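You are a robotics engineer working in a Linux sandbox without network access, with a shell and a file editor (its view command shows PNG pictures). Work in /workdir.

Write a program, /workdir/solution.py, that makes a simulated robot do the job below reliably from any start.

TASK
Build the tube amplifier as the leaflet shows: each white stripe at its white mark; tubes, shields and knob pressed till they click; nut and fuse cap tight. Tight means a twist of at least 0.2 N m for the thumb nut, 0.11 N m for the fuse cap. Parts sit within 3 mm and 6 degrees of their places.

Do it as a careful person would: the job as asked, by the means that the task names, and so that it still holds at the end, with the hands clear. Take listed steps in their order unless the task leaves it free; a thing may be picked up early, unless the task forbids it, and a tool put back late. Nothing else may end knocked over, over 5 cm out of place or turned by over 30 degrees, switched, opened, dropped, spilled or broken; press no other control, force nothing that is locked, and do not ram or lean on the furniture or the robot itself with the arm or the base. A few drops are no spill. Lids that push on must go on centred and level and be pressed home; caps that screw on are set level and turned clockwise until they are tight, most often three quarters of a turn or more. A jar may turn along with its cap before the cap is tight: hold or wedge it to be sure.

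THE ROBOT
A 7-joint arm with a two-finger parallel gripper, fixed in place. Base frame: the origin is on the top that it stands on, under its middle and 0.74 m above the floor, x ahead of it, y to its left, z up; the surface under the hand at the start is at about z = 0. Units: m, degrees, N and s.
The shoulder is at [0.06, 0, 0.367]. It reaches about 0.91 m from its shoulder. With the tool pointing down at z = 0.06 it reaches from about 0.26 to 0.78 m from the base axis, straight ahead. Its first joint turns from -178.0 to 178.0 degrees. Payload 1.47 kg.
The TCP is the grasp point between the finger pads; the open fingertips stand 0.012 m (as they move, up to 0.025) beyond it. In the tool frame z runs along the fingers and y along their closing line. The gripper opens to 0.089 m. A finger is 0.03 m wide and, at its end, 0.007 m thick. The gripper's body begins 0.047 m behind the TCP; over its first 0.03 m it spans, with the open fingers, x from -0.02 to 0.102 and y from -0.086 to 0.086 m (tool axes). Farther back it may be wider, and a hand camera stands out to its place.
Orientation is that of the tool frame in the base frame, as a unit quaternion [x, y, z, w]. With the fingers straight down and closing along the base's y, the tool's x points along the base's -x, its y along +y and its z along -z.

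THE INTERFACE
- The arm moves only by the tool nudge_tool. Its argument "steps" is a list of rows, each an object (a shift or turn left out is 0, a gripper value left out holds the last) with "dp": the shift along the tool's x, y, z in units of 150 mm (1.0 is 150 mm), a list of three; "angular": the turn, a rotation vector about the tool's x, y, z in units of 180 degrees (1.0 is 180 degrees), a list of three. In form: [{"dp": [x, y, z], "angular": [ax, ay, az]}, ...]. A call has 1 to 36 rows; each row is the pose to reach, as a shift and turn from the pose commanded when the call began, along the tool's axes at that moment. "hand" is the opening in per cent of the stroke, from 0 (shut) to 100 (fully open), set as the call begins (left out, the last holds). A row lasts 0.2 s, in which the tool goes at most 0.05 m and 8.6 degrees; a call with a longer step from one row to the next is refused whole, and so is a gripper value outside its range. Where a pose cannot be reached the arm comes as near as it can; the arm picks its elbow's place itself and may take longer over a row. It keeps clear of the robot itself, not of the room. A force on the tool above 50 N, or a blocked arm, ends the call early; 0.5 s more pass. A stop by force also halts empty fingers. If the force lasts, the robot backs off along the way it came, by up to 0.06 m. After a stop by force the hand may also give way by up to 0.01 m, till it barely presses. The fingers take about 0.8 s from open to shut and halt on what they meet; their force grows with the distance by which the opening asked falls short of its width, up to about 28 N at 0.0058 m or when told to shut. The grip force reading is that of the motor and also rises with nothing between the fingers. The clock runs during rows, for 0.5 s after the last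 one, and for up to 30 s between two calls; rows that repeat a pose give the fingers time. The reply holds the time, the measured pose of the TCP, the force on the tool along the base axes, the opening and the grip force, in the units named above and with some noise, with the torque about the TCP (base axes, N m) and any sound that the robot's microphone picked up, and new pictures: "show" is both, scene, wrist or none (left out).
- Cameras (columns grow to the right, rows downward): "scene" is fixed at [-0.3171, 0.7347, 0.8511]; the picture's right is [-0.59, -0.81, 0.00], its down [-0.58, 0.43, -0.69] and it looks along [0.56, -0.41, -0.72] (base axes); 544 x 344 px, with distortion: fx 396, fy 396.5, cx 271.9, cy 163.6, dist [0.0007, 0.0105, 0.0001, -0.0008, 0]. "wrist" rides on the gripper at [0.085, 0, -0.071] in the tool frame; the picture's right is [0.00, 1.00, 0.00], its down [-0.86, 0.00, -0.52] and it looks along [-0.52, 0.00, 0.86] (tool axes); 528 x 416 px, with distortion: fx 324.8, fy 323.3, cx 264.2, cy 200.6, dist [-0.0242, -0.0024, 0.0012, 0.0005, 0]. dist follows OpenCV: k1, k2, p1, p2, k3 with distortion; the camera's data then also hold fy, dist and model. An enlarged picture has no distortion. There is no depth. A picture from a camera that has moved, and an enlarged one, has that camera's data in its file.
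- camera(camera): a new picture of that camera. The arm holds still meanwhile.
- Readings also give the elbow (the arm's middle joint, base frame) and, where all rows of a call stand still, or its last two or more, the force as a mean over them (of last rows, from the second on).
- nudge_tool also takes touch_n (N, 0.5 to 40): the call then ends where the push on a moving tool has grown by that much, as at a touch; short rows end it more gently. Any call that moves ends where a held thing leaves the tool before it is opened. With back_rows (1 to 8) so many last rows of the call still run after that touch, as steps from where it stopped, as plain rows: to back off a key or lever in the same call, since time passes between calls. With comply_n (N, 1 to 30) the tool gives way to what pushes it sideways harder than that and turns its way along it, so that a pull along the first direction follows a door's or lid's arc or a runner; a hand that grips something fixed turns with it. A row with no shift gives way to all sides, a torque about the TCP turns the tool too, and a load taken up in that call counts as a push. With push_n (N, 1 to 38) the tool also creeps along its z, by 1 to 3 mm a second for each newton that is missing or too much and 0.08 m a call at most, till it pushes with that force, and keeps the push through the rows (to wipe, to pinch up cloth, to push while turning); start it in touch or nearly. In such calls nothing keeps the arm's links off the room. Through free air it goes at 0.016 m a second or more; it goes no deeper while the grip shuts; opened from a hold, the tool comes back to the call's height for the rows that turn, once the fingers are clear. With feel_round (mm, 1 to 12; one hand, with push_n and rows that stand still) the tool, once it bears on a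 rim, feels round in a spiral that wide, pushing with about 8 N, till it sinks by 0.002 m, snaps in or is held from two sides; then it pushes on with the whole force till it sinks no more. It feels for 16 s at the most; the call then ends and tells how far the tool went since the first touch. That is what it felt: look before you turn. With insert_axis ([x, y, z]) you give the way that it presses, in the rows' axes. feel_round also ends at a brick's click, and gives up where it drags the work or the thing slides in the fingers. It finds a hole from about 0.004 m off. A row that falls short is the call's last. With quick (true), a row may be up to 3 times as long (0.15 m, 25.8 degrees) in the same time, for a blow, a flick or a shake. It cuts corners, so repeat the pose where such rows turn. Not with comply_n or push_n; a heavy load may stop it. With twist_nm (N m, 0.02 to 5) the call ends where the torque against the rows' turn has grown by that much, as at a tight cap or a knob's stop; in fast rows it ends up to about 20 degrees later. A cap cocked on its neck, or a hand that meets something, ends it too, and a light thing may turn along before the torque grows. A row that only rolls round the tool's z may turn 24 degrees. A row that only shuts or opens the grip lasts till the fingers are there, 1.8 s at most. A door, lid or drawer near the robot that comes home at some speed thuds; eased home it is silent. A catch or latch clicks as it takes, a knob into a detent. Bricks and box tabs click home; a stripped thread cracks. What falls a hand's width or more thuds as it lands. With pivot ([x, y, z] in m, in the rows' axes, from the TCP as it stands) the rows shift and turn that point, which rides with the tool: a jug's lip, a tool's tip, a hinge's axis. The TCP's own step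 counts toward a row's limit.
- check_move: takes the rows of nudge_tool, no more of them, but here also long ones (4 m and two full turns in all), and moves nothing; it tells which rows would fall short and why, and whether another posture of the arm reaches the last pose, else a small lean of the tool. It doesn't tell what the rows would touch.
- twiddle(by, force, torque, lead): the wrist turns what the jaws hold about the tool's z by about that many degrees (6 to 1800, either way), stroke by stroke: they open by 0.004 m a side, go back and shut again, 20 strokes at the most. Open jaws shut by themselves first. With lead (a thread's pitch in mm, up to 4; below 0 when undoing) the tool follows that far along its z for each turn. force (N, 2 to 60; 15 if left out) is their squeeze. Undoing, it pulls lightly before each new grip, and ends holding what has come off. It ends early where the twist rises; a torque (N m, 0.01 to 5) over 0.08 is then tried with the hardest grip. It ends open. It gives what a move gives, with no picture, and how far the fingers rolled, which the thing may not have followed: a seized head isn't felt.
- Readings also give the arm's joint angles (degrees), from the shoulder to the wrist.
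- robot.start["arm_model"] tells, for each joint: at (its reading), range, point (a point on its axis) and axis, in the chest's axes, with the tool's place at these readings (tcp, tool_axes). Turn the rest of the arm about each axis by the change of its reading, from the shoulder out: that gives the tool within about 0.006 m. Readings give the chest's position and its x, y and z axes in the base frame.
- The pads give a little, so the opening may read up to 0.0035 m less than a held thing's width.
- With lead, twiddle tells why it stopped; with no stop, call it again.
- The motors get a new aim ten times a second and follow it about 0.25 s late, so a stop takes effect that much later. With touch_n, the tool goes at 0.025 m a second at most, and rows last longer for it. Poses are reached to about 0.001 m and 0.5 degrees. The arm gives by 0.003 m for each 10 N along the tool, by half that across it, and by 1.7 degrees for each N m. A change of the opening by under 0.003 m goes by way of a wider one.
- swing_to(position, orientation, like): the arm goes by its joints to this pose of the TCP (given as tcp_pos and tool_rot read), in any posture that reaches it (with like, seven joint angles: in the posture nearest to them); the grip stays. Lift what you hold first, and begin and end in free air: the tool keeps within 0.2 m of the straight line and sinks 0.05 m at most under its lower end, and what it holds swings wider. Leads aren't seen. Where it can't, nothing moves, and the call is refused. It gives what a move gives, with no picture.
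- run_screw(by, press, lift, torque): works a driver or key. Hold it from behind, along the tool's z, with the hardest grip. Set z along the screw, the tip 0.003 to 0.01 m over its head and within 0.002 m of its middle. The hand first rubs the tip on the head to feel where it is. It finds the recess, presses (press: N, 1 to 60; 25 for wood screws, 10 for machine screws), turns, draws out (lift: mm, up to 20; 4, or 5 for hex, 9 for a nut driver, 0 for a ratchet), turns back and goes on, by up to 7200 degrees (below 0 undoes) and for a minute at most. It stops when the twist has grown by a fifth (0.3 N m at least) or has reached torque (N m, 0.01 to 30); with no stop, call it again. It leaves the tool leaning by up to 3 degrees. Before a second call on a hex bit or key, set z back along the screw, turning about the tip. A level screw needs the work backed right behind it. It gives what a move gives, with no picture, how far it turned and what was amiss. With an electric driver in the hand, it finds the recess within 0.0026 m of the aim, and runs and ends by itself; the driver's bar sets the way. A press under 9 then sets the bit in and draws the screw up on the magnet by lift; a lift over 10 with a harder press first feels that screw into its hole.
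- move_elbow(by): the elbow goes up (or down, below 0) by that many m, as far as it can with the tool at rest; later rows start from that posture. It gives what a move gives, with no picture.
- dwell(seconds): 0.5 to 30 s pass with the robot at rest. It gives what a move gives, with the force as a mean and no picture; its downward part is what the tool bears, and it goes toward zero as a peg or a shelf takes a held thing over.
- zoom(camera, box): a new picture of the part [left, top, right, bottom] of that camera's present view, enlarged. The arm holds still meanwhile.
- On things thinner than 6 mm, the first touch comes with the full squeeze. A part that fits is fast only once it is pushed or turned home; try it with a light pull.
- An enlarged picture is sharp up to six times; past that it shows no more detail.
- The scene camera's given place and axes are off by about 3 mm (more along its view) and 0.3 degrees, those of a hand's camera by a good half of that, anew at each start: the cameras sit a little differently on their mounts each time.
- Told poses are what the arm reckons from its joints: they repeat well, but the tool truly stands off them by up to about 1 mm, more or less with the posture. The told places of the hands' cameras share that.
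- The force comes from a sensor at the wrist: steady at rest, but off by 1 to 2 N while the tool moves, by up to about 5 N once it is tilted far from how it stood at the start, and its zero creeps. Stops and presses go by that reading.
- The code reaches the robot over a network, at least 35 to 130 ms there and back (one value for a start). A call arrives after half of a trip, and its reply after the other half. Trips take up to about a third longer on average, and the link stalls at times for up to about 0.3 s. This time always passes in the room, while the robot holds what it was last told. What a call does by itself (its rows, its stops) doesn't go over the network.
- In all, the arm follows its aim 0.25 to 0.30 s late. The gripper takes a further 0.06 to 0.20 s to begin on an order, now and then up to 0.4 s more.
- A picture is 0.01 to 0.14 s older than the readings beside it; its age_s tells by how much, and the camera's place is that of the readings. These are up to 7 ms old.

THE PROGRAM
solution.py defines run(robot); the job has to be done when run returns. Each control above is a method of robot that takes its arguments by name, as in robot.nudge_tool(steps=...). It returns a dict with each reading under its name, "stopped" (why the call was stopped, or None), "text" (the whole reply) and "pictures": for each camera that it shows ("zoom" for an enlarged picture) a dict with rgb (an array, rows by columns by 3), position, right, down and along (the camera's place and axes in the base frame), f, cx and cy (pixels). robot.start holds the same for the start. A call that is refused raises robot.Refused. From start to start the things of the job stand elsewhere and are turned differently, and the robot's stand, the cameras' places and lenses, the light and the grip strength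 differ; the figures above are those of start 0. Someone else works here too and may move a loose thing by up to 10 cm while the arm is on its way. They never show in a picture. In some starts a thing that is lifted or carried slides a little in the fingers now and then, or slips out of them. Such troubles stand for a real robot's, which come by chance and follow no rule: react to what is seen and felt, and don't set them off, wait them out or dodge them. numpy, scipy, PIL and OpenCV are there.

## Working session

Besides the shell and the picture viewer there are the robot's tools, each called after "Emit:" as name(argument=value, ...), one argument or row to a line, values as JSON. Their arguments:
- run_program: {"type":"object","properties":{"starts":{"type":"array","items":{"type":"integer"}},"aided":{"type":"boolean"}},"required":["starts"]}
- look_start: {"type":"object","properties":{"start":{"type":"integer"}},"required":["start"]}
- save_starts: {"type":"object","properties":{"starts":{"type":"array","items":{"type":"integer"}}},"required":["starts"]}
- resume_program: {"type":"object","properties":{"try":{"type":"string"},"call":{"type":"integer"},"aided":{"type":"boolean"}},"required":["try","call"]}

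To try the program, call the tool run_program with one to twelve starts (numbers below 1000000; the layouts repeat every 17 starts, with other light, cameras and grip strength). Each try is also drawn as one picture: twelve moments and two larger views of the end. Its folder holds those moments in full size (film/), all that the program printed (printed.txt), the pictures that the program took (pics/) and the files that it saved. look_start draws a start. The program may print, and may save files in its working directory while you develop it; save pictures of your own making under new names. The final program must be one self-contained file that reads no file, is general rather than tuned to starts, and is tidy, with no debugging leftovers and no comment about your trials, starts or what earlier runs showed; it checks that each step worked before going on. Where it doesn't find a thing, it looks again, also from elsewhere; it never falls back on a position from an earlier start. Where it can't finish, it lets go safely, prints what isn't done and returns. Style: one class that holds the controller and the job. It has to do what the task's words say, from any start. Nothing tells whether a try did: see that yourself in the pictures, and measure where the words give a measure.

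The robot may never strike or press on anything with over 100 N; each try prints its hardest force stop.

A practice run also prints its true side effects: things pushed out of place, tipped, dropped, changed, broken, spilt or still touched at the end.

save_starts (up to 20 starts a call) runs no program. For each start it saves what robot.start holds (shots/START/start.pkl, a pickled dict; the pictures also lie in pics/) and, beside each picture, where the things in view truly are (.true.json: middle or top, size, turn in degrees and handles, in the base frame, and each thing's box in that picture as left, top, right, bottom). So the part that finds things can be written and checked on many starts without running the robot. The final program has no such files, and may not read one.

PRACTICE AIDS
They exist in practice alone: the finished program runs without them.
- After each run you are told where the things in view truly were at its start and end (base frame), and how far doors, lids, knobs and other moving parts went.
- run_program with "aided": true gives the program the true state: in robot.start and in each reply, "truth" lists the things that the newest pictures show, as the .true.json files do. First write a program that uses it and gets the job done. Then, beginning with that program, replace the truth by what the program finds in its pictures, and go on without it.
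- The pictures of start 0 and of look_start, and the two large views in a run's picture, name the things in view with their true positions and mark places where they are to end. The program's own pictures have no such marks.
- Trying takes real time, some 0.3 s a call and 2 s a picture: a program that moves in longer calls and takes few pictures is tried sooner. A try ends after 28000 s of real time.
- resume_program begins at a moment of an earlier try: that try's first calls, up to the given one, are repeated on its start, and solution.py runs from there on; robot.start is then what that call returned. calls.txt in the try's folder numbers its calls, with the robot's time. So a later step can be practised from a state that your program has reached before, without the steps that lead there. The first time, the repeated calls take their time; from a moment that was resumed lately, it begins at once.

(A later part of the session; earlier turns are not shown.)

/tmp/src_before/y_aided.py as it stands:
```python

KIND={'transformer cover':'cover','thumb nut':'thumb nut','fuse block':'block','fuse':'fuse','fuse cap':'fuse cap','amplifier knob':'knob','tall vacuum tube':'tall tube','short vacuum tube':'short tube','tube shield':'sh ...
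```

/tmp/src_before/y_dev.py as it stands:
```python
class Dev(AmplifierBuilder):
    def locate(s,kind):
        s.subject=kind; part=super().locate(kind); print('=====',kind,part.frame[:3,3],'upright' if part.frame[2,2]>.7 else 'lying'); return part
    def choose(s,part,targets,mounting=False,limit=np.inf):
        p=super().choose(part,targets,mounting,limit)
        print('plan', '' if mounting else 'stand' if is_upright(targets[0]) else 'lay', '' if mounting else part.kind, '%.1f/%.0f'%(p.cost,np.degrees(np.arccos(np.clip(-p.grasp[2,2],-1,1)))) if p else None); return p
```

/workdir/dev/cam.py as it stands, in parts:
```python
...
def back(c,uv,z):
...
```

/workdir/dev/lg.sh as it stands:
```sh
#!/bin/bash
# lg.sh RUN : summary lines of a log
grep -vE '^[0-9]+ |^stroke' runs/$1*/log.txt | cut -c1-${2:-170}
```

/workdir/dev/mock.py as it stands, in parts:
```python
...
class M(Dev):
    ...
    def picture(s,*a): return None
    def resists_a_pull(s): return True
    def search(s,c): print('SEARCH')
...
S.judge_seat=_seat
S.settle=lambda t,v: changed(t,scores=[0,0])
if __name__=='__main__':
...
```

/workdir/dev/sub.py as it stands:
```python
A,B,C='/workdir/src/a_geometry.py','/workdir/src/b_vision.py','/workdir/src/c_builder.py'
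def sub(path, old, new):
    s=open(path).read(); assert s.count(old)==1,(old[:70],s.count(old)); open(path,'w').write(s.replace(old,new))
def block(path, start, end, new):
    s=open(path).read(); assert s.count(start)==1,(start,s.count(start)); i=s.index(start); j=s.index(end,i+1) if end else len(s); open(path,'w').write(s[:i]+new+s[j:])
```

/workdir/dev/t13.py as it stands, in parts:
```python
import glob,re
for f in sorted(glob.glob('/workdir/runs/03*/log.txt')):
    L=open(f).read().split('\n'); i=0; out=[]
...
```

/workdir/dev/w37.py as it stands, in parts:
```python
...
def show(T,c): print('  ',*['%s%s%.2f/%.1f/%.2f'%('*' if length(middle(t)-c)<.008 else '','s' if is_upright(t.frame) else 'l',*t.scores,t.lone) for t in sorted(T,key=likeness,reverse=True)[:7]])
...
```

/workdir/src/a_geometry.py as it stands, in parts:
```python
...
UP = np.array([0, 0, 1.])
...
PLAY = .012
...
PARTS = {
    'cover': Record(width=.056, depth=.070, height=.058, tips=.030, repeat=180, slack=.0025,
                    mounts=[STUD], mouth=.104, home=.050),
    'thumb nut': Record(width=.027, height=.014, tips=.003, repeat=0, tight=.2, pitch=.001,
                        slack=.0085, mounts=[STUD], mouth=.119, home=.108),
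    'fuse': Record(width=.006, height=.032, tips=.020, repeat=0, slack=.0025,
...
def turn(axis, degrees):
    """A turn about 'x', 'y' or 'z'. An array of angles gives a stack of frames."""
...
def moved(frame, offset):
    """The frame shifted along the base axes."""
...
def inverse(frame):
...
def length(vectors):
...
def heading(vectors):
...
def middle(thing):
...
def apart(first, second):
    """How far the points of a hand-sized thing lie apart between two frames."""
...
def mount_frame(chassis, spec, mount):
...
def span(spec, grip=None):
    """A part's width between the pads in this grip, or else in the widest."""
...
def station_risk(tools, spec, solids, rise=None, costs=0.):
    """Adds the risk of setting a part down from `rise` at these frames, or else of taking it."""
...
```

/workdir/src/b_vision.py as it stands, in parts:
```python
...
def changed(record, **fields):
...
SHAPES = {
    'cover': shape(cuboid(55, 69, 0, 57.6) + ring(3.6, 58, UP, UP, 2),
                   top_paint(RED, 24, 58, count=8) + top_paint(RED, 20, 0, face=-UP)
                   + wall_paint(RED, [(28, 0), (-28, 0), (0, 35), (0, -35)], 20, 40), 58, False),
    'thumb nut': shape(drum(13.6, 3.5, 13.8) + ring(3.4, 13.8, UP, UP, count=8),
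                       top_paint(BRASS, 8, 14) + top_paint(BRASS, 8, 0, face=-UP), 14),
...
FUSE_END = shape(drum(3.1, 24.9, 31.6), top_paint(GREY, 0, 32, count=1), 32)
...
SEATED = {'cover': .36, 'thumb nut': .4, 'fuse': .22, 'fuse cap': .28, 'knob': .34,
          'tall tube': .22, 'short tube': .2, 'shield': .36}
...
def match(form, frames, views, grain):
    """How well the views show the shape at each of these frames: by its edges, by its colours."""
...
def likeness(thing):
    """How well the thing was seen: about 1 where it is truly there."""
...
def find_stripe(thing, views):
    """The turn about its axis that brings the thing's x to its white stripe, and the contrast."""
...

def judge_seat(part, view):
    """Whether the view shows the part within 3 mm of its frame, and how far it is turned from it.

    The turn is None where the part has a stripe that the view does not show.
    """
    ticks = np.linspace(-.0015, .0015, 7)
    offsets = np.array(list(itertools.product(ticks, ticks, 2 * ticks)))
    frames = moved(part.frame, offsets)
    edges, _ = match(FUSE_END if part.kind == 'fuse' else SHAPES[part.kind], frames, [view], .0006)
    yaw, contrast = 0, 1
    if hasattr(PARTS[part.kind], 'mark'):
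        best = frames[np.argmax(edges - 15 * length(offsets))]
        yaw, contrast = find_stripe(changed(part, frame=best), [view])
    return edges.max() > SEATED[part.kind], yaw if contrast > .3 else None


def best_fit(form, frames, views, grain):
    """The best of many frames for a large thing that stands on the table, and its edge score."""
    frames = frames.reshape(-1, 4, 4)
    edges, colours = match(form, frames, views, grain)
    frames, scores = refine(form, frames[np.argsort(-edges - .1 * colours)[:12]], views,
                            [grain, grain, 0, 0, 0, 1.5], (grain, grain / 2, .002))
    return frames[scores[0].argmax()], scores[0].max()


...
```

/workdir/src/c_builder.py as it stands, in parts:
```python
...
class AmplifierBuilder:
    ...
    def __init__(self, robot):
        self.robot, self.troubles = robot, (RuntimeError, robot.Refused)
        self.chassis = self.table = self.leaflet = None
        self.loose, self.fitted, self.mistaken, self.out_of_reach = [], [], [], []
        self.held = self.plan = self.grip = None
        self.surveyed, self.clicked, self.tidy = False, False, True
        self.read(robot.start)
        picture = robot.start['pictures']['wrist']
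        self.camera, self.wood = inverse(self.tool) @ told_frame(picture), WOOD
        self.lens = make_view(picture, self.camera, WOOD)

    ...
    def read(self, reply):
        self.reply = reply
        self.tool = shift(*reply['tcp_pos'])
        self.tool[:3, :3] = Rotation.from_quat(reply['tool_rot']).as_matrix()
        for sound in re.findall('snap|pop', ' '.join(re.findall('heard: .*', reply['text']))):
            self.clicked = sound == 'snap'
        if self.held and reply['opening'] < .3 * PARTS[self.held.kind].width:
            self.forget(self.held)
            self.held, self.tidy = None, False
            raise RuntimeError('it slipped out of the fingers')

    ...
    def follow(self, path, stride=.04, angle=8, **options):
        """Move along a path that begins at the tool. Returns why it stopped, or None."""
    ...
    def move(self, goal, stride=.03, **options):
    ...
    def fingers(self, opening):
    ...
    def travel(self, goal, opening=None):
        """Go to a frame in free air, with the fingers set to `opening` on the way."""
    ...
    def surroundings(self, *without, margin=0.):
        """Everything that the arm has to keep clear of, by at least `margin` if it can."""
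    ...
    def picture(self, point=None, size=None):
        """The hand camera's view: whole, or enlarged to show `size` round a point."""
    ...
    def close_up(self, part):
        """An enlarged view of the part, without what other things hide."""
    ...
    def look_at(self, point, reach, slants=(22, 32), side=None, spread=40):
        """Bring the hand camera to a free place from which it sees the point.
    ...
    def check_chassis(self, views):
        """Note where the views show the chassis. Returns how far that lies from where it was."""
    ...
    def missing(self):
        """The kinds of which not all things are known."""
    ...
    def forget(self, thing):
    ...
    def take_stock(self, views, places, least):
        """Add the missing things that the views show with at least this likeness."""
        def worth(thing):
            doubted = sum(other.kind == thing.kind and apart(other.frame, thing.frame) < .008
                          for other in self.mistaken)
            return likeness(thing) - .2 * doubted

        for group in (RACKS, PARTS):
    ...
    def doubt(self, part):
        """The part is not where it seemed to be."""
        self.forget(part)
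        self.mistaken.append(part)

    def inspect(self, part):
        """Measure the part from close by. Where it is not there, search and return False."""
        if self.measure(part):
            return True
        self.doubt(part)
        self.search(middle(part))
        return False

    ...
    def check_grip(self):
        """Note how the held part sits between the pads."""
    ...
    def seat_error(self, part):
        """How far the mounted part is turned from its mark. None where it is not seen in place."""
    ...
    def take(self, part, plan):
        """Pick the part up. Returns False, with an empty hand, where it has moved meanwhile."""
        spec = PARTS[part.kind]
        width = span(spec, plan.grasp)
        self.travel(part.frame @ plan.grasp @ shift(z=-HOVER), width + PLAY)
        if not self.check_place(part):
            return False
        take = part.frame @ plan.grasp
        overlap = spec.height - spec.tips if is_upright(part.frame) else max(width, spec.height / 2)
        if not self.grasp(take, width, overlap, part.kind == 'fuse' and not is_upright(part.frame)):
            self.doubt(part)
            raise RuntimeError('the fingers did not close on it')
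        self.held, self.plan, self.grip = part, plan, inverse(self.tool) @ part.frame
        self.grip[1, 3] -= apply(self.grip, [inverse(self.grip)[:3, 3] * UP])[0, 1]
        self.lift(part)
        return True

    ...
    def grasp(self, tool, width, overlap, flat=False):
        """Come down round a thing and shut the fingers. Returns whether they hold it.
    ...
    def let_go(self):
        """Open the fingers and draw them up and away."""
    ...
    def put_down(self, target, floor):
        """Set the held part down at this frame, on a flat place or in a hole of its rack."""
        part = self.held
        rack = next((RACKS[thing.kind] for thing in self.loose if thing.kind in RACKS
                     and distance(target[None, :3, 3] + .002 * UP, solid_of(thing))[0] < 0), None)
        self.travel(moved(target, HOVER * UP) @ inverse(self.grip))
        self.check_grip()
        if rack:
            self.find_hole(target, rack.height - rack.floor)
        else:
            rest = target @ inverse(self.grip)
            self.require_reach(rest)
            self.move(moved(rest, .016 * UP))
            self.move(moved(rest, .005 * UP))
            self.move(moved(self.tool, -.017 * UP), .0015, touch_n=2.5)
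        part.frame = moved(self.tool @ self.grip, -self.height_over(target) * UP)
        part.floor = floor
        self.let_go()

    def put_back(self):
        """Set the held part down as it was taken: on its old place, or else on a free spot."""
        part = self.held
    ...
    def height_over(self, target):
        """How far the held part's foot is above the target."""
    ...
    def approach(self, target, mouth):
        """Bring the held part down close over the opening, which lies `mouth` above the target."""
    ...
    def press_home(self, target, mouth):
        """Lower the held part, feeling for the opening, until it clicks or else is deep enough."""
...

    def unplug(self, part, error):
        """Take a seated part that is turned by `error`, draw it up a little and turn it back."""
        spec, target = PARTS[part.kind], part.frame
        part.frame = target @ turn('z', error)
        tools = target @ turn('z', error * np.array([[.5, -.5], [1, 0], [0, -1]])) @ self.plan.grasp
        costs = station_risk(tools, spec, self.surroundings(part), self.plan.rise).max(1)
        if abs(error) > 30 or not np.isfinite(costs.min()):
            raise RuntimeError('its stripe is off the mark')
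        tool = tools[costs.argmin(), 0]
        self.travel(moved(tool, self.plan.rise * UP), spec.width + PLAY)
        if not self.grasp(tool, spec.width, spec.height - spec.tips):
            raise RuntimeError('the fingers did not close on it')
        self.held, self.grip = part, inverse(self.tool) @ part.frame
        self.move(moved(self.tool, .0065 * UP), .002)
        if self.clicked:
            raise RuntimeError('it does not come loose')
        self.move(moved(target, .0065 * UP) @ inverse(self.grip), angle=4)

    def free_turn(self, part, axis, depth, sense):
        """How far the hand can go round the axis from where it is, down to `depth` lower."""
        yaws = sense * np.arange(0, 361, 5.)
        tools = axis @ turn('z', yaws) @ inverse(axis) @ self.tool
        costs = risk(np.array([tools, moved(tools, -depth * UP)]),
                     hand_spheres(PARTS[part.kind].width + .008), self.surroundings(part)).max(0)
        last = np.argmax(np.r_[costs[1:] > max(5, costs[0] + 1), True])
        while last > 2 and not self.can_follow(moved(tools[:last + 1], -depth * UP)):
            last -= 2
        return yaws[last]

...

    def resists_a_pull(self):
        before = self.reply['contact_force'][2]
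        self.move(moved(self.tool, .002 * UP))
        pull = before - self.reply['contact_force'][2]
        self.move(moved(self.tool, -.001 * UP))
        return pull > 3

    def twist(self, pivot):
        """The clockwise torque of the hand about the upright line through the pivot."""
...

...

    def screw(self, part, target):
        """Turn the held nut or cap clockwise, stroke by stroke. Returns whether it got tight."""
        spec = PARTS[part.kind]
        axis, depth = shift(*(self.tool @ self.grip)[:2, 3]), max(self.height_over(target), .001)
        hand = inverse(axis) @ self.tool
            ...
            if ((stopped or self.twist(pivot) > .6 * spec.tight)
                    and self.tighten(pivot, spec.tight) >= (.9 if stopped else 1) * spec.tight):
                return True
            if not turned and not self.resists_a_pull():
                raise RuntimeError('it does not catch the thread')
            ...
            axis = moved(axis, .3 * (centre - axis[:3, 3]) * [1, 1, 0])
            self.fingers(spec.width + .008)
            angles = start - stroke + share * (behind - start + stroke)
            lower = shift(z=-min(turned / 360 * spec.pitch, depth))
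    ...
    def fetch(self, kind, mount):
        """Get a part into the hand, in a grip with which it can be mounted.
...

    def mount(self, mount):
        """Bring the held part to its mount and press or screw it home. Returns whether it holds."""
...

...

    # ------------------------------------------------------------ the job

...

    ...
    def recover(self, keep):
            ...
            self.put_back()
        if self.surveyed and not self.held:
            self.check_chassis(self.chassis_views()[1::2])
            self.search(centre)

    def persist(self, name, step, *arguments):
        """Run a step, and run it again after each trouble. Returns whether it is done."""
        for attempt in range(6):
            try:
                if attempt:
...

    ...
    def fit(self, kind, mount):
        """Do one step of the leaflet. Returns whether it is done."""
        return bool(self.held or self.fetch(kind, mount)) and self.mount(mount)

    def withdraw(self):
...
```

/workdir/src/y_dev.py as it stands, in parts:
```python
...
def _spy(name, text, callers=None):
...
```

```bash
cd /workdir; sed -i "s#runs/03\*/log#runs/03[3-9]*/log#" dev/t13.py; python3 dev/t13.py; n=$(grep -n "does not catch" runs/033_start*/log.txt | head -1); echo $n; f=$(echo $n | cut -d: -f1); k=$(echo $n | cut -d: -f2); sed -n "$((k-14)),$((k+16))p" $f | cut -c1-230
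```

```text
033_start144 nut h6.0 free -0.5 before -0.5 after -7.9 dz 0.0 | cap h5.8 free -0.3 before -0.2 after -8.8 dz 0.0
033_start145 nut h6.1 free -0.5 before -0.3 after -6.6 dz 0.0 | cap h6.2 free -0.2 before 0.1 after -7.5 dz 0.0
033_start146 nut h6.1 free -0.7 before -0.1 after -6.2 dz 0.0 | cap h5.7 free 0.0 before -4.7 after -9.0 dz 0.0
033_start147 nut h6.2 free -0.1 before 0.5 after -6.3 dz 0.1 | cap h6.0 free 0.9 before 0.9 after -8.1 dz 0.1
033_start148 nut h6.4 free -0.4 before 0.2 after -6.0 dz 0.0 | cap h6.0 free 0.4 before 1.1 after -8.0 dz 0.0
033_start149 nut h5.7 free -0.7 before 0.0 after -6.2 dz 0.0 | cap h5.7 free -0.1 before -0.2 after -7.7 dz 0.0
033_start150 nut h6.8 free -0.4 before 0.1 after -6.1 dz 0.0 | cap h6.3 free 0.2 before 0.2 after -7.3 dz 0.0
033_start151 nut h5.9 free -0.9 before -1.6 after -5.9 dz 0.0 | cap h8.3 free -0.4 before -0.7 after -0.9 dz 2.1 NO | cap h6.3 free -0.6 before -0.4 after -7.4 dz 0.0
runs/033_start151/log.txt:376:fuse cap: it does not catch the thread
312 free_turn/can_follow/ask check ["would fall short: row 20, 24, 25, 26, 27, 28, 29, 30 (row 20: the arm would meet the robot's body; short by 0.001 m and 8.0 degrees; another posture of the arm reaches th"]
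313 free_turn/can_follow/ask check ["would fall short: row 20, 24, 25, 26, 27, 28, 29 (row 20: the arm would meet the robot's body; short by 0.0 m and 7.0 degrees; another posture of the arm reaches the last"]
314 free_turn/can_follow/ask check ["would fall short: row 20, 24, 25, 26, 27, 28 (row 20: the arm would meet the robot's body; short by 0.0 m and 7.0 degrees; another posture of the arm reaches the last pos"]
315 free_turn/can_follow/ask check ["would fall short: row 20, 24, 25, 26, 27 (row 20: the arm would meet the robot's body; short by 0.0 m and 4.0 degrees; another posture of the arm reaches the last pose)"]
316 free_turn/can_follow/ask check ["would fall short: row 20, 24, 25 (row 20: the arm would meet the robot's body; short by 0.001 m and 8.0 degrees; another posture of the arm reaches the last pose)"]
317 free_turn/can_follow/ask check ["would fall short: row 20, 24 (row 20: the arm would meet the robot's body; short by 0.001 m and 8.0 degrees; another posture of the arm reaches the last pose)"]
318 free_turn/can_follow/ask check ["would fall short: row 20 (row 20: the arm would meet the robot's body; short by 0.0 m and 6.0 degrees; another posture of the arm reaches the last pose)"]
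319 free_turn/can_follow/ask check ["would fall short: row 20 (row 20: the arm would meet the robot's body; short by 0.001 m and 4.0 degrees; another posture of the arm reaches the last pose)"]
320 free_turn/can_follow/ask check ["would fall short: row 20 (row 20: the arm would meet the robot's body; short by 0.001 m and 8.0 degrees; another posture of the arm reaches the last pose)"]
321 free_turn/can_follow/ask check ['every row is in reach']
322 free_turn/can_follow/ask check ['every row is in reach']
323 mount/screw/roll 18 {'comply_n': 2, 'twist_nm': 0.16} t477 p 313.5 73.5 106.6 F 0.8 0.0 -0.7 Mz 0.0 o25.9 q -9 -7 34 176 18 4 5 
324 mount/screw/resists_a_pull 1  t478 p 313.5 73.4 108.7 F 0.6 -0.2 -0.9 Mz 0.0 o25.9 q -8 -8 33 176 19 5 4 
325 mount/screw/resists_a_pull 1  t479 p 313.6 73.6 107.6 F 0.7 -0.5 -0.8 Mz 0.01 o25.9 q -9 -8 33 176 18 4 5 
fuse cap: it does not catch the thread
326 recover/rise 6  t480 p 313.5 73.1 220.0 F 0.9 -0.2 -0.8 Mz 0.0 o25.9 q -1 -43 23 171 20 43 2 
327 put_back/put_down/travel 2  t482 p 369.3 89.3 219.6 F 0.6 0.0 -0.7 Mz -0.01 o25.9 q -7 -27 27 161 16 36 4 
328 put_down/travel/swing 0  t484 p 494.0 3.0 220.2 F 0.5 -0.1 -0.9 Mz 0.01 o25.9 q -1 -2 1 141 1 33 0 
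329 put_back/put_down/travel 3  t485 p 549.4 2.7 125.8 F 1.0 -0.4 -0.9 Mz 0.01 o25.9 q -1 20 1 132 0 20 0 
330 put_down/check_grip/check_grip zoom
check_grip fuse cap [0.5 0.  0. ] [ 0.  0. -0.]
331 require_reach/can_follow/ask check ['every row is in reach']
332 recover/put_back/put_down 3  t487 p 548.8 1.5 52.6 F 0.4 0.1 -1.1 Mz 0.0 o25.9 q -1 32 1 130 0 10 0 
333 recover/put_back/put_down 1  t488 p 547.1 2.9 40.0 F 0.6 0.0 -1.4 Mz 0.01 o25.9 q 0 34 1 130 0 8 0 
334 recover/put_back/put_down 12 {'touch_n': 2.5} t490 p 547.5 2.7 36.9 F 0.3 -0.5 -0.6 Mz 0.01 o25.9 q 0 34 1 130 0 8 0 ['stopped in row 4: the force on the tool changed by as much a']
335 put_down/let_go/fingers 1 {'hand': 42.58} t491 p 547.5 2.7 36.8 F 0.3 -0.1 -0.8 Mz 0.01 o38.1 q 0 34 1 130 0 8 0 
336 put_back/put_down/let_go 4  t492 p 547.5 1.9 106.5 F 0.7 0.2 -1.3 Mz -0.01 o38.1 q -1 23 1 132 0 17 0 
337 chassis_views/look_at/travel 3 {'hand': 78.65} t494 p 547.2 1.9 217.6 F 0.4 -0.1 -1.3 Mz 0.0 o69.9 q -1 7 1 130 1 35 0 
338 look_at/travel/swing 0  t497 p 233.2 139.2 218.1 F 0.1 -0.1 -0.8 Mz 0.0 o69.9 q 37 -32 2 163 1 60 113 
339 chassis_views/look_at/travel 2  t498 p 232.2 139.1 178.0 F 0.4 -0.2 -0.6 Mz -0.01 o69.9 q 36 -24 3 166 1 51 113 
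340 recover/chassis_views zoomTraceback (most recent call last):
  File "/workdir/dev/t13.py", line 10, in <module>
    b=val(L[i-1]); a=val(L[i])
  File "/workdir/dev/t13.py", line 5, in val
    m=re.search(r' p (\S+) (\S+) (\S+) F (\S+) (\S+) (\S+)',l); return float(m[3]),float(m[6])
                                                                             ~^^^
TypeError: 'NoneType' object is not subscriptable
```

```bash
cd /workdir; for r in 152 151; do k=$(grep -n "did not close" runs/035_start$r/log.txt | head -1 | cut -d: -f1); sed -n "$((k-14)),$((k))p" runs/035_start$r/log.txt | cut -c1-200; sed -n "$k,\$p" runs/035_start$r/log.txt | grep -vE '^[0-9]+ ' | head -8 | cut -c1-150; echo; done; dev/lg.sh 035_start163 130 | sed -n '/=== thumb/,/=== fuse/p'
```

```text
===== thumb nut [ 0.3554 -0.0634  0.    ] upright
105 choose/has_posture/ask check ['every row is in reach']
106 choose/has_posture/ask check ['every row is in reach']
plan   4.7/0
107 take/travel 1 {'hand': 43.82} t175 p 346.7 -75.9 97.0 F -0.3 0.0 -0.2 Mz 0.02 o39.2 q -14 2 -1 164 0 14 120 
108 take/travel/swing 0  t178 p 355.6 -63.0 118.2 F -0.1 -0.2 -0.4 Mz 0.01 o39.2 q -12 -3 0 163 0 20 -12 
109 take/check_place zoom
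check_place thumb nut [0.6102 0.7143] like 0.75 moved [0.6 0.2 0. ] axis [0. 0. 1.]
110 require_reach/can_follow/ask check ['every row is in reach']
111 take/grasp 3  t179 p 356.2 -63.1 53.3 F -0.3 -0.1 0.0 Mz 0.02 o39.2 q -12 15 0 161 0 4 -12 
112 take/grasp 6 {'touch_n': 5} t181 p 356.2 -64.2 28.2 F -0.1 -0.3 -0.1 Mz 0.02 o39.2 q -12 22 0 160 0 -1 -12 
113 take/grasp/fingers 1 {'hand': 0.0} t182 p 356.2 -64.1 28.1 F -0.1 0.1 -0.2 Mz 0.02 o0.0 q -12 22 0 160 0 -1 -12 
114 take/grasp/fingers 1 {'hand': 43.82} t184 p 356.1 -64.1 28.1 F -0.2 0.1 -0.2 Mz 0.02 o38.8 q -12 22 0 160 0 -1 -12 
115 take/grasp 5  t185 p 354.5 -62.8 118.6 F -0.1 0.2 -0.2 Mz 0.01 o38.8 q -12 -3 0 164 0 19 -12 
thumb nut: the fingers did not close on it
thumb nut: the fingers did not close on it
check_chassis 0.85 [0.2 0.1] -0.32
stock 4 0.75 thumb nut 0.99 [277. -52.   7.] missing []
measure thumb nut [0.685  0.8333] like 0.85 moved [-0.2  0.3  0. ] axis [0. 0. 1.]
===== thumb nut [ 0.2766 -0.0519  0.    ] upright
plan   5.6/8
check_place thumb nut [0.6571 0.7143] like 0.80 moved [ 0.6 -0.4  0. ] axis [0. 0. 1.]
check_grip thumb nut [-0.5  0.   0.5] [-0. -0.  0.]

===== cover [ 0.3411 -0.1889  0.    ] upright
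75 choose/has_posture/ask check ['every row is in reach']
76 choose/has_posture/ask check ['would fall short: row 1 (row 1: joint 7 at its end (1 is at the shoulder); short by 0.143 m and 62.0 degrees; another posture of the arm reaches the last pose)']
plan   0.0/0
77 take/travel 1 {'hand': 76.4} t131 p 327.9 -194.7 141.9 F -0.3 -0.2 -0.2 Mz 0.0 o67.7 q -22 -3 -14 157 -2 26 116 
78 take/travel/swing 0  t133 p 340.8 -188.8 141.6 F -0.2 -0.2 -0.3 Mz 0.0 o67.7 q -20 -2 -15 156 -2 26 80 
79 take/check_place zoom
check_place cover [0.6205 0.6667] like 0.75 moved [ 0.5 -0.6  0. ] axis [0. 0. 1.]
80 require_reach/can_follow/ask check ['every row is in reach']
81 take/grasp 2  t134 p 341.8 -189.3 95.1 F -0.2 -0.2 0.2 Mz 0.0 o67.7 q -20 8 -13 156 7 16 74 
82 take/grasp 9 {'touch_n': 5} t137 p 341.2 -189.5 51.7 F -0.3 0.0 -0.4 Mz 0.0 o67.7 q -24 19 -6 154 15 8 68 
83 take/grasp/fingers 1 {'hand': 0.0} t138 p 341.2 -189.5 51.8 F 0.0 0.0 -0.3 Mz 0.01 o0.0 q -24 19 -6 154 15 8 68 
84 take/grasp/fingers 1 {'hand': 76.4} t140 p 341.2 -189.5 51.7 F 0.2 0.1 -0.2 Mz 0.01 o68.1 q -25 19 -6 154 15 8 68 
85 take/grasp 5  t142 p 341.0 -189.1 141.4 F -0.3 0.0 -0.7 Mz 0.0 o68.1 q -17 -2 -17 156 -2 26 81 
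cover: the fingers did not close on it
cover: the fingers did not close on it
check_chassis 0.87 [-0.3  0.2] -0.07
stock 3 0.75 cover 1.04 [ 326. -128.   29.] missing []
measure cover [0.7628 0.7984] like 0.92 moved [0.1 0.8 0. ] axis [0. 0. 1.]
===== cover [ 0.3264 -0.1273  0.    ] upright
plan   0.1/0
check_place cover [0.6336 0.6667] like 0.77 moved [-0.1 -0.1  0. ] axis [0. 0. 1.]
check_grip cover [ 0.   0.  -0.5] [-0.  0.  0.]

===== thumb nut [ 0.0039 -0.4074  0.    ] upright
plan   4.7/0
check_place thumb nut [0.6244 0.7143] like 0.77 moved [-0.1  0.2  0. ] axis [0. 0. 1.]
thumb nut: it slipped out of the fingers
check_chassis 0.83 [0.3 0.4] 0.04
stock 6 0.75 thumb nut 0.99 [   4. -407.    7.] missing []
measure thumb nut [0.8242 0.8824] like 1.00 moved [-0.4 -0.5  0. ] axis [0. 0. 1.]
===== thumb nut [ 0.0036 -0.4076  0.    ] upright
plan   4.7/0
check_place thumb nut [0.6214 0.7143] like 0.76 moved [0.5 0.7 0. ] axis [0. 0. 1.]
thumb nut: it slipped out of the fingers
check_chassis 0.85 [0.2 0.2] -0.01
stock 6 0.75 thumb nut 1.01 [   5. -406.    7.] missing []
measure thumb nut [0.7664 0.8824] like 0.94 moved [-0.1  0.5  0. ] axis [0. 0. 1.]
===== thumb nut [ 0.0045 -0.4059  0.    ] upright
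plan   4.7/0
check_place thumb nut [0.6261 0.7143] like 0.77 moved [0.2 0.  0. ] axis [0. 0. 1.]
check_grip thumb nut [-1.  0.  0.] [-0.  0. -0.]
check_chassis 0.43 [-0.7 -0.9] -0.28
height thumb nut 5.5 False [ 0.4 -0.1]
tight 0.311 [-0.06, -0.07, 0.31] 27.9
check_chassis 0.58 [-0.7 -0.7] 0.12
judge_seat edges 0.56
seat_error thumb nut True 0 az -68
measure fuse [0.4162 0.4058] like 1.24 moved [-0.6  0.8  0. ] axis [0. 0. 1.]
===== fuse [-0.2422 -0.1832  0.    ] upright
```

```bash
cd /workdir; for k in $(grep -n "slipped" runs/035_start163/log.txt | cut -d: -f1); do sed -n "$((k-6)),$((k))p" runs/035_start163/log.txt | cut -c1-220; echo; done; grep -A6 -m3 "take/grasp/fingers 1 {'hand': 0.0}.*o27" runs/035_start163/log.txt | tail -8 | cut -c1-200; grep -B5 "slipped" runs/035_start161/log.txt | head -7 | cut -c1-200
```

```text
check_place thumb nut [0.6244 0.7143] like 0.77 moved [-0.1  0.2  0. ] axis [0. 0. 1.]
114 require_reach/can_follow/ask check ['every row is in reach']
115 take/grasp 3  t186 p 3.7 -407.1 53.7 F 0.0 0.2 0.0 Mz 0.0 o39.1 q -96 25 -1 140 1 16 -99 
116 take/grasp 6 {'touch_n': 5} t187 p 4.0 -407.3 28.4 F -0.1 0.5 -0.2 Mz -0.01 o39.1 q -97 30 0 139 1 11 -99 
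117 take/grasp/fingers 1 {'hand': 0.0} t189 p 4.2 -407.3 28.4 F 0.2 0.6 -0.1 Mz 0.01 o28.1 q -97 30 0 139 2 11 -99 
118 take/lift 5  t191 p 4.0 -406.9 61.9 F 0.1 0.4 -0.3 Mz 0.0 o0.0 q -97 23 -1 140 1 16 -99 ['stopped in row 5: the held thing left the tool; the commande']
thumb nut: it slipped out of the fingers

167 require_reach/can_follow/ask check ['every row is in reach']
168 take/grasp 3  t260 p 3.9 -407.5 53.6 F 0.3 0.1 -0.1 Mz 0.0 o38.4 q -98 25 0 140 0 15 -98 
169 take/grasp 6 {'touch_n': 5} t262 p 3.9 -406.9 27.9 F 0.4 0.4 0.0 Mz -0.01 o38.4 q -98 30 0 139 0 12 -98 
170 take/grasp/fingers 1 {'hand': 0.0} t263 p 3.9 -406.9 28.1 F 0.4 0.8 0.5 Mz -0.01 o28.1 q -98 30 0 139 0 12 -98 
171 take/lift 5  t265 p 4.4 -406.2 61.8 F -0.2 0.6 -0.7 Mz -0.01 o28.1 q -98 23 0 140 0 17 -98 
172 take/lift 2  t266 p 3.8 -406.8 118.6 F 0.1 0.4 -0.3 Mz 0.0 o0.0 q -98 13 0 141 1 26 -99 
thumb nut: it slipped out of the fingers

--
633 take/grasp/fingers 1 {'hand': 0.0} t923 p 458.9 -147.6 65.7 F 0.4 0.3 -0.5 Mz 0.02 o27.6 q -27 24 8 140 53 13 72 
634 take/lift 5  t924 p 458.0 -147.1 100.5 F 0.7 0.6 -1.0 Mz 0.02 o27.6 q -24 17 3 142 46 17 80 
635 take/lift 2  t925 p 459.4 -147.4 155.0 F 0.5 0.4 -1.3 Mz 0.02 o27.1 q -20 7 -2 144 34 25 91 
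636 mount/travel 1  t926 p 458.6 -147.6 189.2 F 0.4 0.9 -1.2 Mz 0.0 o27.1 q -20 1 -4 144 28 30 97 
637 mount/travel/swing 0  t929 p 120.9 -216.5 188.8 F 0.5 1.2 -1.2 Mz 0.05 o27.1 q -71 -22 -2 162 -3 56 -3 
638 mount/check_grip zoom
check_grip short tube [-0.5  0.   0. ] [-0.  0.  0.]
78 take/grasp/fingers 1 {'hand': 0.0} t120 p 243.6 -451.5 55.1 F 0.1 0.1 -0.2 Mz -0.01 o56.1 q -60 34 -4 123 -32 26 -64 
79 take/lift 5  t122 p 243.8 -451.5 88.9 F 0.2 0.0 -1.5 Mz 0.0 o56.1 q -61 28 -3 124 -30 30 -67 
80 take/lift 2  t123 p 242.3 -451.1 145.2 F 0.1 0.2 -1.6 Mz 0.0 o56.1 q -62 20 -1 125 -26 37 -72 
81 mount/travel 2  t124 p 242.8 -450.7 219.6 F 0.1 0.1 0.0 Mz 0.0 o56.1 q -62 11 0 123 -22 47 -77 
82 mount/travel/swing 0  t125 p 254.7 -427.4 222.2 F 2.6 1.7 0.0 Mz 0.0 o0.0 q -60 9 0 125 -20 48 -71 ['heard: thud', 'stopped: the held thing left the tool; the commanded pose is']
cover: it slipped out of the fingers
--
```

```bash
cd /workdir; python3 - <<'E'
import sys; sys.path[:0]=['/workdir/dev']
from sub import *
block(B,"def judge_seat(part, view):","def best_fit(",'''def find_seat(part, views, play):
    """Where the views show a mounted part, up to `play` over or under its frame, and the score."""
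    ticks = np.linspace(-.0015, .0015, 7)
    offsets = np.array(list(itertools.product(ticks, ticks, np.arange(-play, play + 1e-4, .001))))
    frames = moved(part.frame, offsets)
    edges, _ = match(FUSE_END if part.kind == 'fuse' else SHAPES[part.kind], frames, views, .0006)
    return frames[np.argmax(edges - .045 / play * length(offsets))], edges.max()


def judge_seat(part, view):
    """Whether the view shows the part within 3 mm of its frame, and how far it is turned from it.

    The turn is None where the part has a stripe that the view does not show.
    """
    frame, score = find_seat(part, [view], .003)
    yaw, contrast = 0, 1
    if hasattr(PARTS[part.kind], 'mark'):
        yaw, contrast = find_stripe(changed(part, frame=frame), [view])
    return score > SEATED[part.kind], yaw if contrast > .3 else None


''')
sub(C,"self.held = self.plan = self.grip = None","self.held = self.plan = self.grip = self.begun = None")
sub(C,'''        def worth(thing):
            doubted = sum(other.kind == thing.kind and apart(other.frame, thing.frame) < .008
                          for other in self.mistaken)
            return likeness(thing) - .2 * doubted
''','''        def worth(thing):
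            return likeness(thing) - .2 * self.doubts(thing)
''')
sub(C,'''    def inspect(self, part):''','''    def doubts(self, thing):
        """How often such a thing seemed to be at this place and was not."""
        return sum(other.kind == thing.kind and apart(other.frame, thing.frame) < .008
                   for other in self.mistaken)

    def inspect(self, part):''')
sub(C,"""        self.held, self.plan, self.grip = part, plan, inverse(self.tool) @ part.frame
""","""        self.held, self.plan, self.begun = part, plan, None
        self.grip = inverse(self.tool) @ part.frame
""")
block(C,"    def unplug(self, part, error):","    def free_turn(",'''    def take_seated(self, part, tool):
        """Take hold of a part that sits on its mount."""
        spec = PARTS[part.kind]
        width = span(spec, self.plan.grasp)
        self.loose.append(part)
        self.travel(moved(tool, self.plan.rise * UP), width + PLAY)
        if not self.grasp(tool, width, spec.height - spec.tips):
            self.doubt(part)
            raise RuntimeError('the fingers did not close on it')
        self.held, self.grip = part, inverse(self.tool) @ part.frame

    def unplug(self, part, error):
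        """Take a seated part that is turned by `error`, draw it up a little and turn it back."""
        spec, target = PARTS[part.kind], part.frame
        tools = target @ turn('z', error * np.array([[.5, -.5], [1, 0], [0, -1]])) @ self.plan.grasp
        costs = station_risk(tools, spec, self.surroundings(), self.plan.rise).max(1)
        if abs(error) > 30 or not np.isfinite(costs.min()):
            raise RuntimeError('its stripe is off the mark')
        self.take_seated(changed(part, frame=target @ turn('z', error)), tools[costs.argmin(), 0])
        self.move(moved(self.tool, .0065 * UP), .002)
        if self.clicked:
            raise RuntimeError('it does not come loose')
        self.move(moved(target, .0065 * UP) @ inverse(self.grip), angle=4)

''')
block(C,"    def resists_a_pull(self):","    def twist(",'''    def resists_a_pull(self):
        before = self.tool[2, 3]
        self.move(moved(self.tool, .002 * UP))
        stayed = self.tool[2, 3] < before + .0008
        self.move(moved(self.tool, -.001 * UP))
        return stayed

''')
sub(C,'''    def screw(self, part, target):
        """Turn the held nut or cap clockwise, stroke by stroke. Returns whether it got tight."""
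        spec = PARTS[part.kind]
''','''    def screw(self, target):
        """Turn the held nut or cap clockwise, stroke by stroke, until it is tight."""
        part, spec = self.held, PARTS[self.held.kind]
''')
sub(C,"""* spec.tight):
                return True
""","""* spec.tight):
                return
""")
sub(C,"""            self.fingers(spec.width + .008)
            angles""","""            self.forget(part)
            self.fingers(spec.width + .008)
            angles""")
sub(C,"""                self.let_go()
                raise RuntimeError('it has come off its thread')
        return False
""","""                break
        self.let_go()
        raise RuntimeError('it does not get tight')
""")
block(C,"    def mount(self, mount):","    # ------------------------------------------------------------ the job",'''    def bring(self, mount):
        """Carry the held part close over its mount. Returns the frame in which it has to end."""
        spec, plan = PARTS[self.held.kind], self.plan
        target = mount_frame(self.chassis, spec, mount) @ plan.turn
        if apart(self.tool @ self.grip, target) > .018:
            self.travel(moved(target, plan.rise * UP) @ inverse(self.grip))
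            self.check_grip()
            if self.check_chassis([self.picture()]) > .006:
                raise RuntimeError('the chassis has moved')
            target = mount_frame(self.chassis, spec, mount) @ plan.turn
            self.approach(target, spec.mouth - spec.home)
        return target

    def mount(self, mount):
        """Press or screw the held part home on its mount, and see that it sits right."""
        spec = PARTS[self.held.kind]
        self.begun = changed(self.held, floor=spec.home, fallen=False, mount=mount)
        target = self.bring(mount)
        part = self.held
        self.press_home(target, min(spec.mouth - spec.home, self.height_over(target) - .002))
        if hasattr(spec, 'tight'):
            self.screw(target)
        for allowed in (3.5, 3.5, 4.5, 5.5):
            self.forget(self.held or part)
            self.let_go()
            self.fitted.append(changed(self.begun, frame=target))
            error = self.seat_error(self.fitted[-1])
            holds = self.clicked or hasattr(spec, 'slack')
            if holds and error is not None and abs(error) < allowed:
                self.begun = None
                return
            part = self.fitted.pop()
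            if error is None or allowed > 5:
                break
            target = part.frame
            self.unplug(part, error)
            self.press_home(target, .003)
        raise RuntimeError('it is not seen to sit in its place')

    def take_up_again(self):
        """Take hold of a lost part where it is seen to sit on its mount. Returns whether it is."""
        part, views = self.begun, []
        if not part or part.kind not in self.missing():
            return False
        target = mount_frame(self.chassis, PARTS[part.kind], part.mount) @ self.plan.turn
        part = changed(part, frame=moved(target, .006 * UP))
        self.fitted.append(part)
        for _ in range(2):
            if self.look_at(middle(part), .2, (25, 35, 45), heading(self.tool[:3, 0]) + 130):
                self.check_chassis([self.picture()])
                views.append(self.close_up(part))
        self.fitted.pop()
        part.frame, score = find_seat(part, views, .006)
        if score - .1 * self.doubts(part) < SEATED[part.kind]:
            return False
        self.take_seated(part, part.frame @ self.plan.grasp)
        return True

''')
sub(C,"""        if self.surveyed and not self.held:
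""","""        if self.surveyed and not self.held and not self.take_up_again():
""")
sub(C,"for attempt in range(6):\n            try:","for attempt in range(8):\n            try:")
sub(C,"""        return bool(self.held or self.fetch(kind, mount)) and self.mount(mount)
""","""        if not self.held and not self.fetch(kind, mount):
            return False
        self.mount(mount)
        return True
""")
sub(C,"""        part = self.held
        self.press_home(target, min(""","""        self.press_home(target, min(""")
sub(C,"self.forget(self.held or part)","self.forget(self.held)")
E
grep -n "def doubt" -A10 src/c_builder.py | head -30
```

```text
435:    def doubt(self, part):
436-        """The part is not where it seemed to be."""
437-        self.forget(part)
438-        self.mistaken.append(part)
439-
440:    def doubts(self, thing):
441-        """How often such a thing seemed to be at this place and was not."""
442-        return sum(other.kind == thing.kind and apart(other.frame, thing.frame) < .008
443-                   for other in self.mistaken)
444-
445-    def inspect(self, part):
446-        """Measure the part from close by. Where it is not there, search and return False."""
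447-        if self.measure(part):
448-            return True
449-        self.doubt(part)
450-        self.search(middle(part))
```

```bash
cd /workdir; python3 - <<'E'
import sys; sys.path[:0]=['/workdir/dev']
from sub import *
sub(C,"""        part, views = self.begun, []
        if not part or part.kind not in self.missing():
            return False
        target = mount_frame(self.chassis, PARTS[part.kind], part.mount) @ self.plan.turn
        part = changed(part, frame=moved(target, .006 * UP))
""","""        part, views = self.begun, []
        self.forget(part)
        if not part or part.kind not in self.missing():
            return False
        target = mount_frame(self.chassis, PARTS[part.kind], part.mount) @ self.plan.turn
        part.frame = moved(target, .006 * UP)
""")
E
cat > src/y_lose.py <<'E'

_spy('find_seat', lambda r, p, v, play: f'{p.kind} {r[1]:.2f} at {((r[0] - p.frame)[:3, 3] * 1000 + [0, 0, 6]).round(1)}', ('take_up_again',))
LIMIT = 1900
class Dev(Dev):
    done = set()
    def press_home(s, target, mouth):
        k = (s.held.kind, s.begun.mount); rnd = np.random.default_rng(int(s.reply['time_s'] * 10))
        if k not in s.done and rnd.random() < (.4 if 'tube' in k[0] or k[0] == 'shield' else .6):
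            s.done.add(k); h = rnd.choice([mouth + .004, mouth - .002, 0]) if mouth < .02 else rnd.choice([mouth - .01, .02, 0])
            s.follow([s.tool, moved(target, h * UP) @ inverse(s.grip)], .002, touch_n=3)
            print('TROUBLE lose', k[0], round(s.height_over(target) * 1000, 1), s.clicked)
            s.forget(s.held); s.fingers(s.reply['opening'] + PLAY); s.tidy = False; raise RuntimeError('lost')
        if 'tight' not in vars(PARTS[k[0]]): s.done.add(k)
        super().press_home(target, mouth)
    def resists_a_pull(s):
        k = (s.held.kind, s.begun.mount); r = super().resists_a_pull()
        if k not in s.done: s.done.add(k); print('TROUBLE yank', k[0], r); return False
        return r
E
sed -i "s/^_spy('match'.*/_spy('find_seat', lambda r, *a: f'edges {r[1]:.2f}', ('judge_seat',))/" src/y_dev.py
sed -i "s/^S.settle=/S.find_seat=lambda p,v,x:(p.frame,0)\nS.settle=/; s/    def resists_a_pull(s): return True/    def resists_a_pull(s): return True/" dev/mock.py
dev/mk.sh y_aided.py y_dev.py; python3 dev/mock.py 0 1 | cut -c1-400; dev/mk.sh y_aided.py y_dev.py y_lose.py z_log.py
```

```text
2168 /workdir/solution.py
0 14s cpu, 430 robot | cover  plan   1.8/16 | nut  plan   8.8/16 | fuse  plan   2.3/16 | cap  plan   5.8/16 | knob  plan   8.4/25 | tall  plan   0.1/0 | tall  plan stand tall 1.0/55 | tall  plan   0.0/0 | short  plan   0.9/8 | short  plan   0.0/0 | shield  plan   1.4/8 | shield  plan   2.1/16 All done. 
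1 15s cpu, 431 robot | cover  plan   0.6/8 | nut  plan   6.2/8 | fuse  plan   2.6/25 | cap  plan   4.2/16 | knob  plan   4.4/16 | tall  plan stand tall 0.6/45 | tall  plan   0.0/0 | tall  plan stand tall 0.6/45 | tall  plan   0.0/0 | short  plan   0.5/8 | short  plan   0.0/0 | shield  plan   1.0/8 | shield  plan   1.0/8 All done. 
2229 /workdir/solution.py
```

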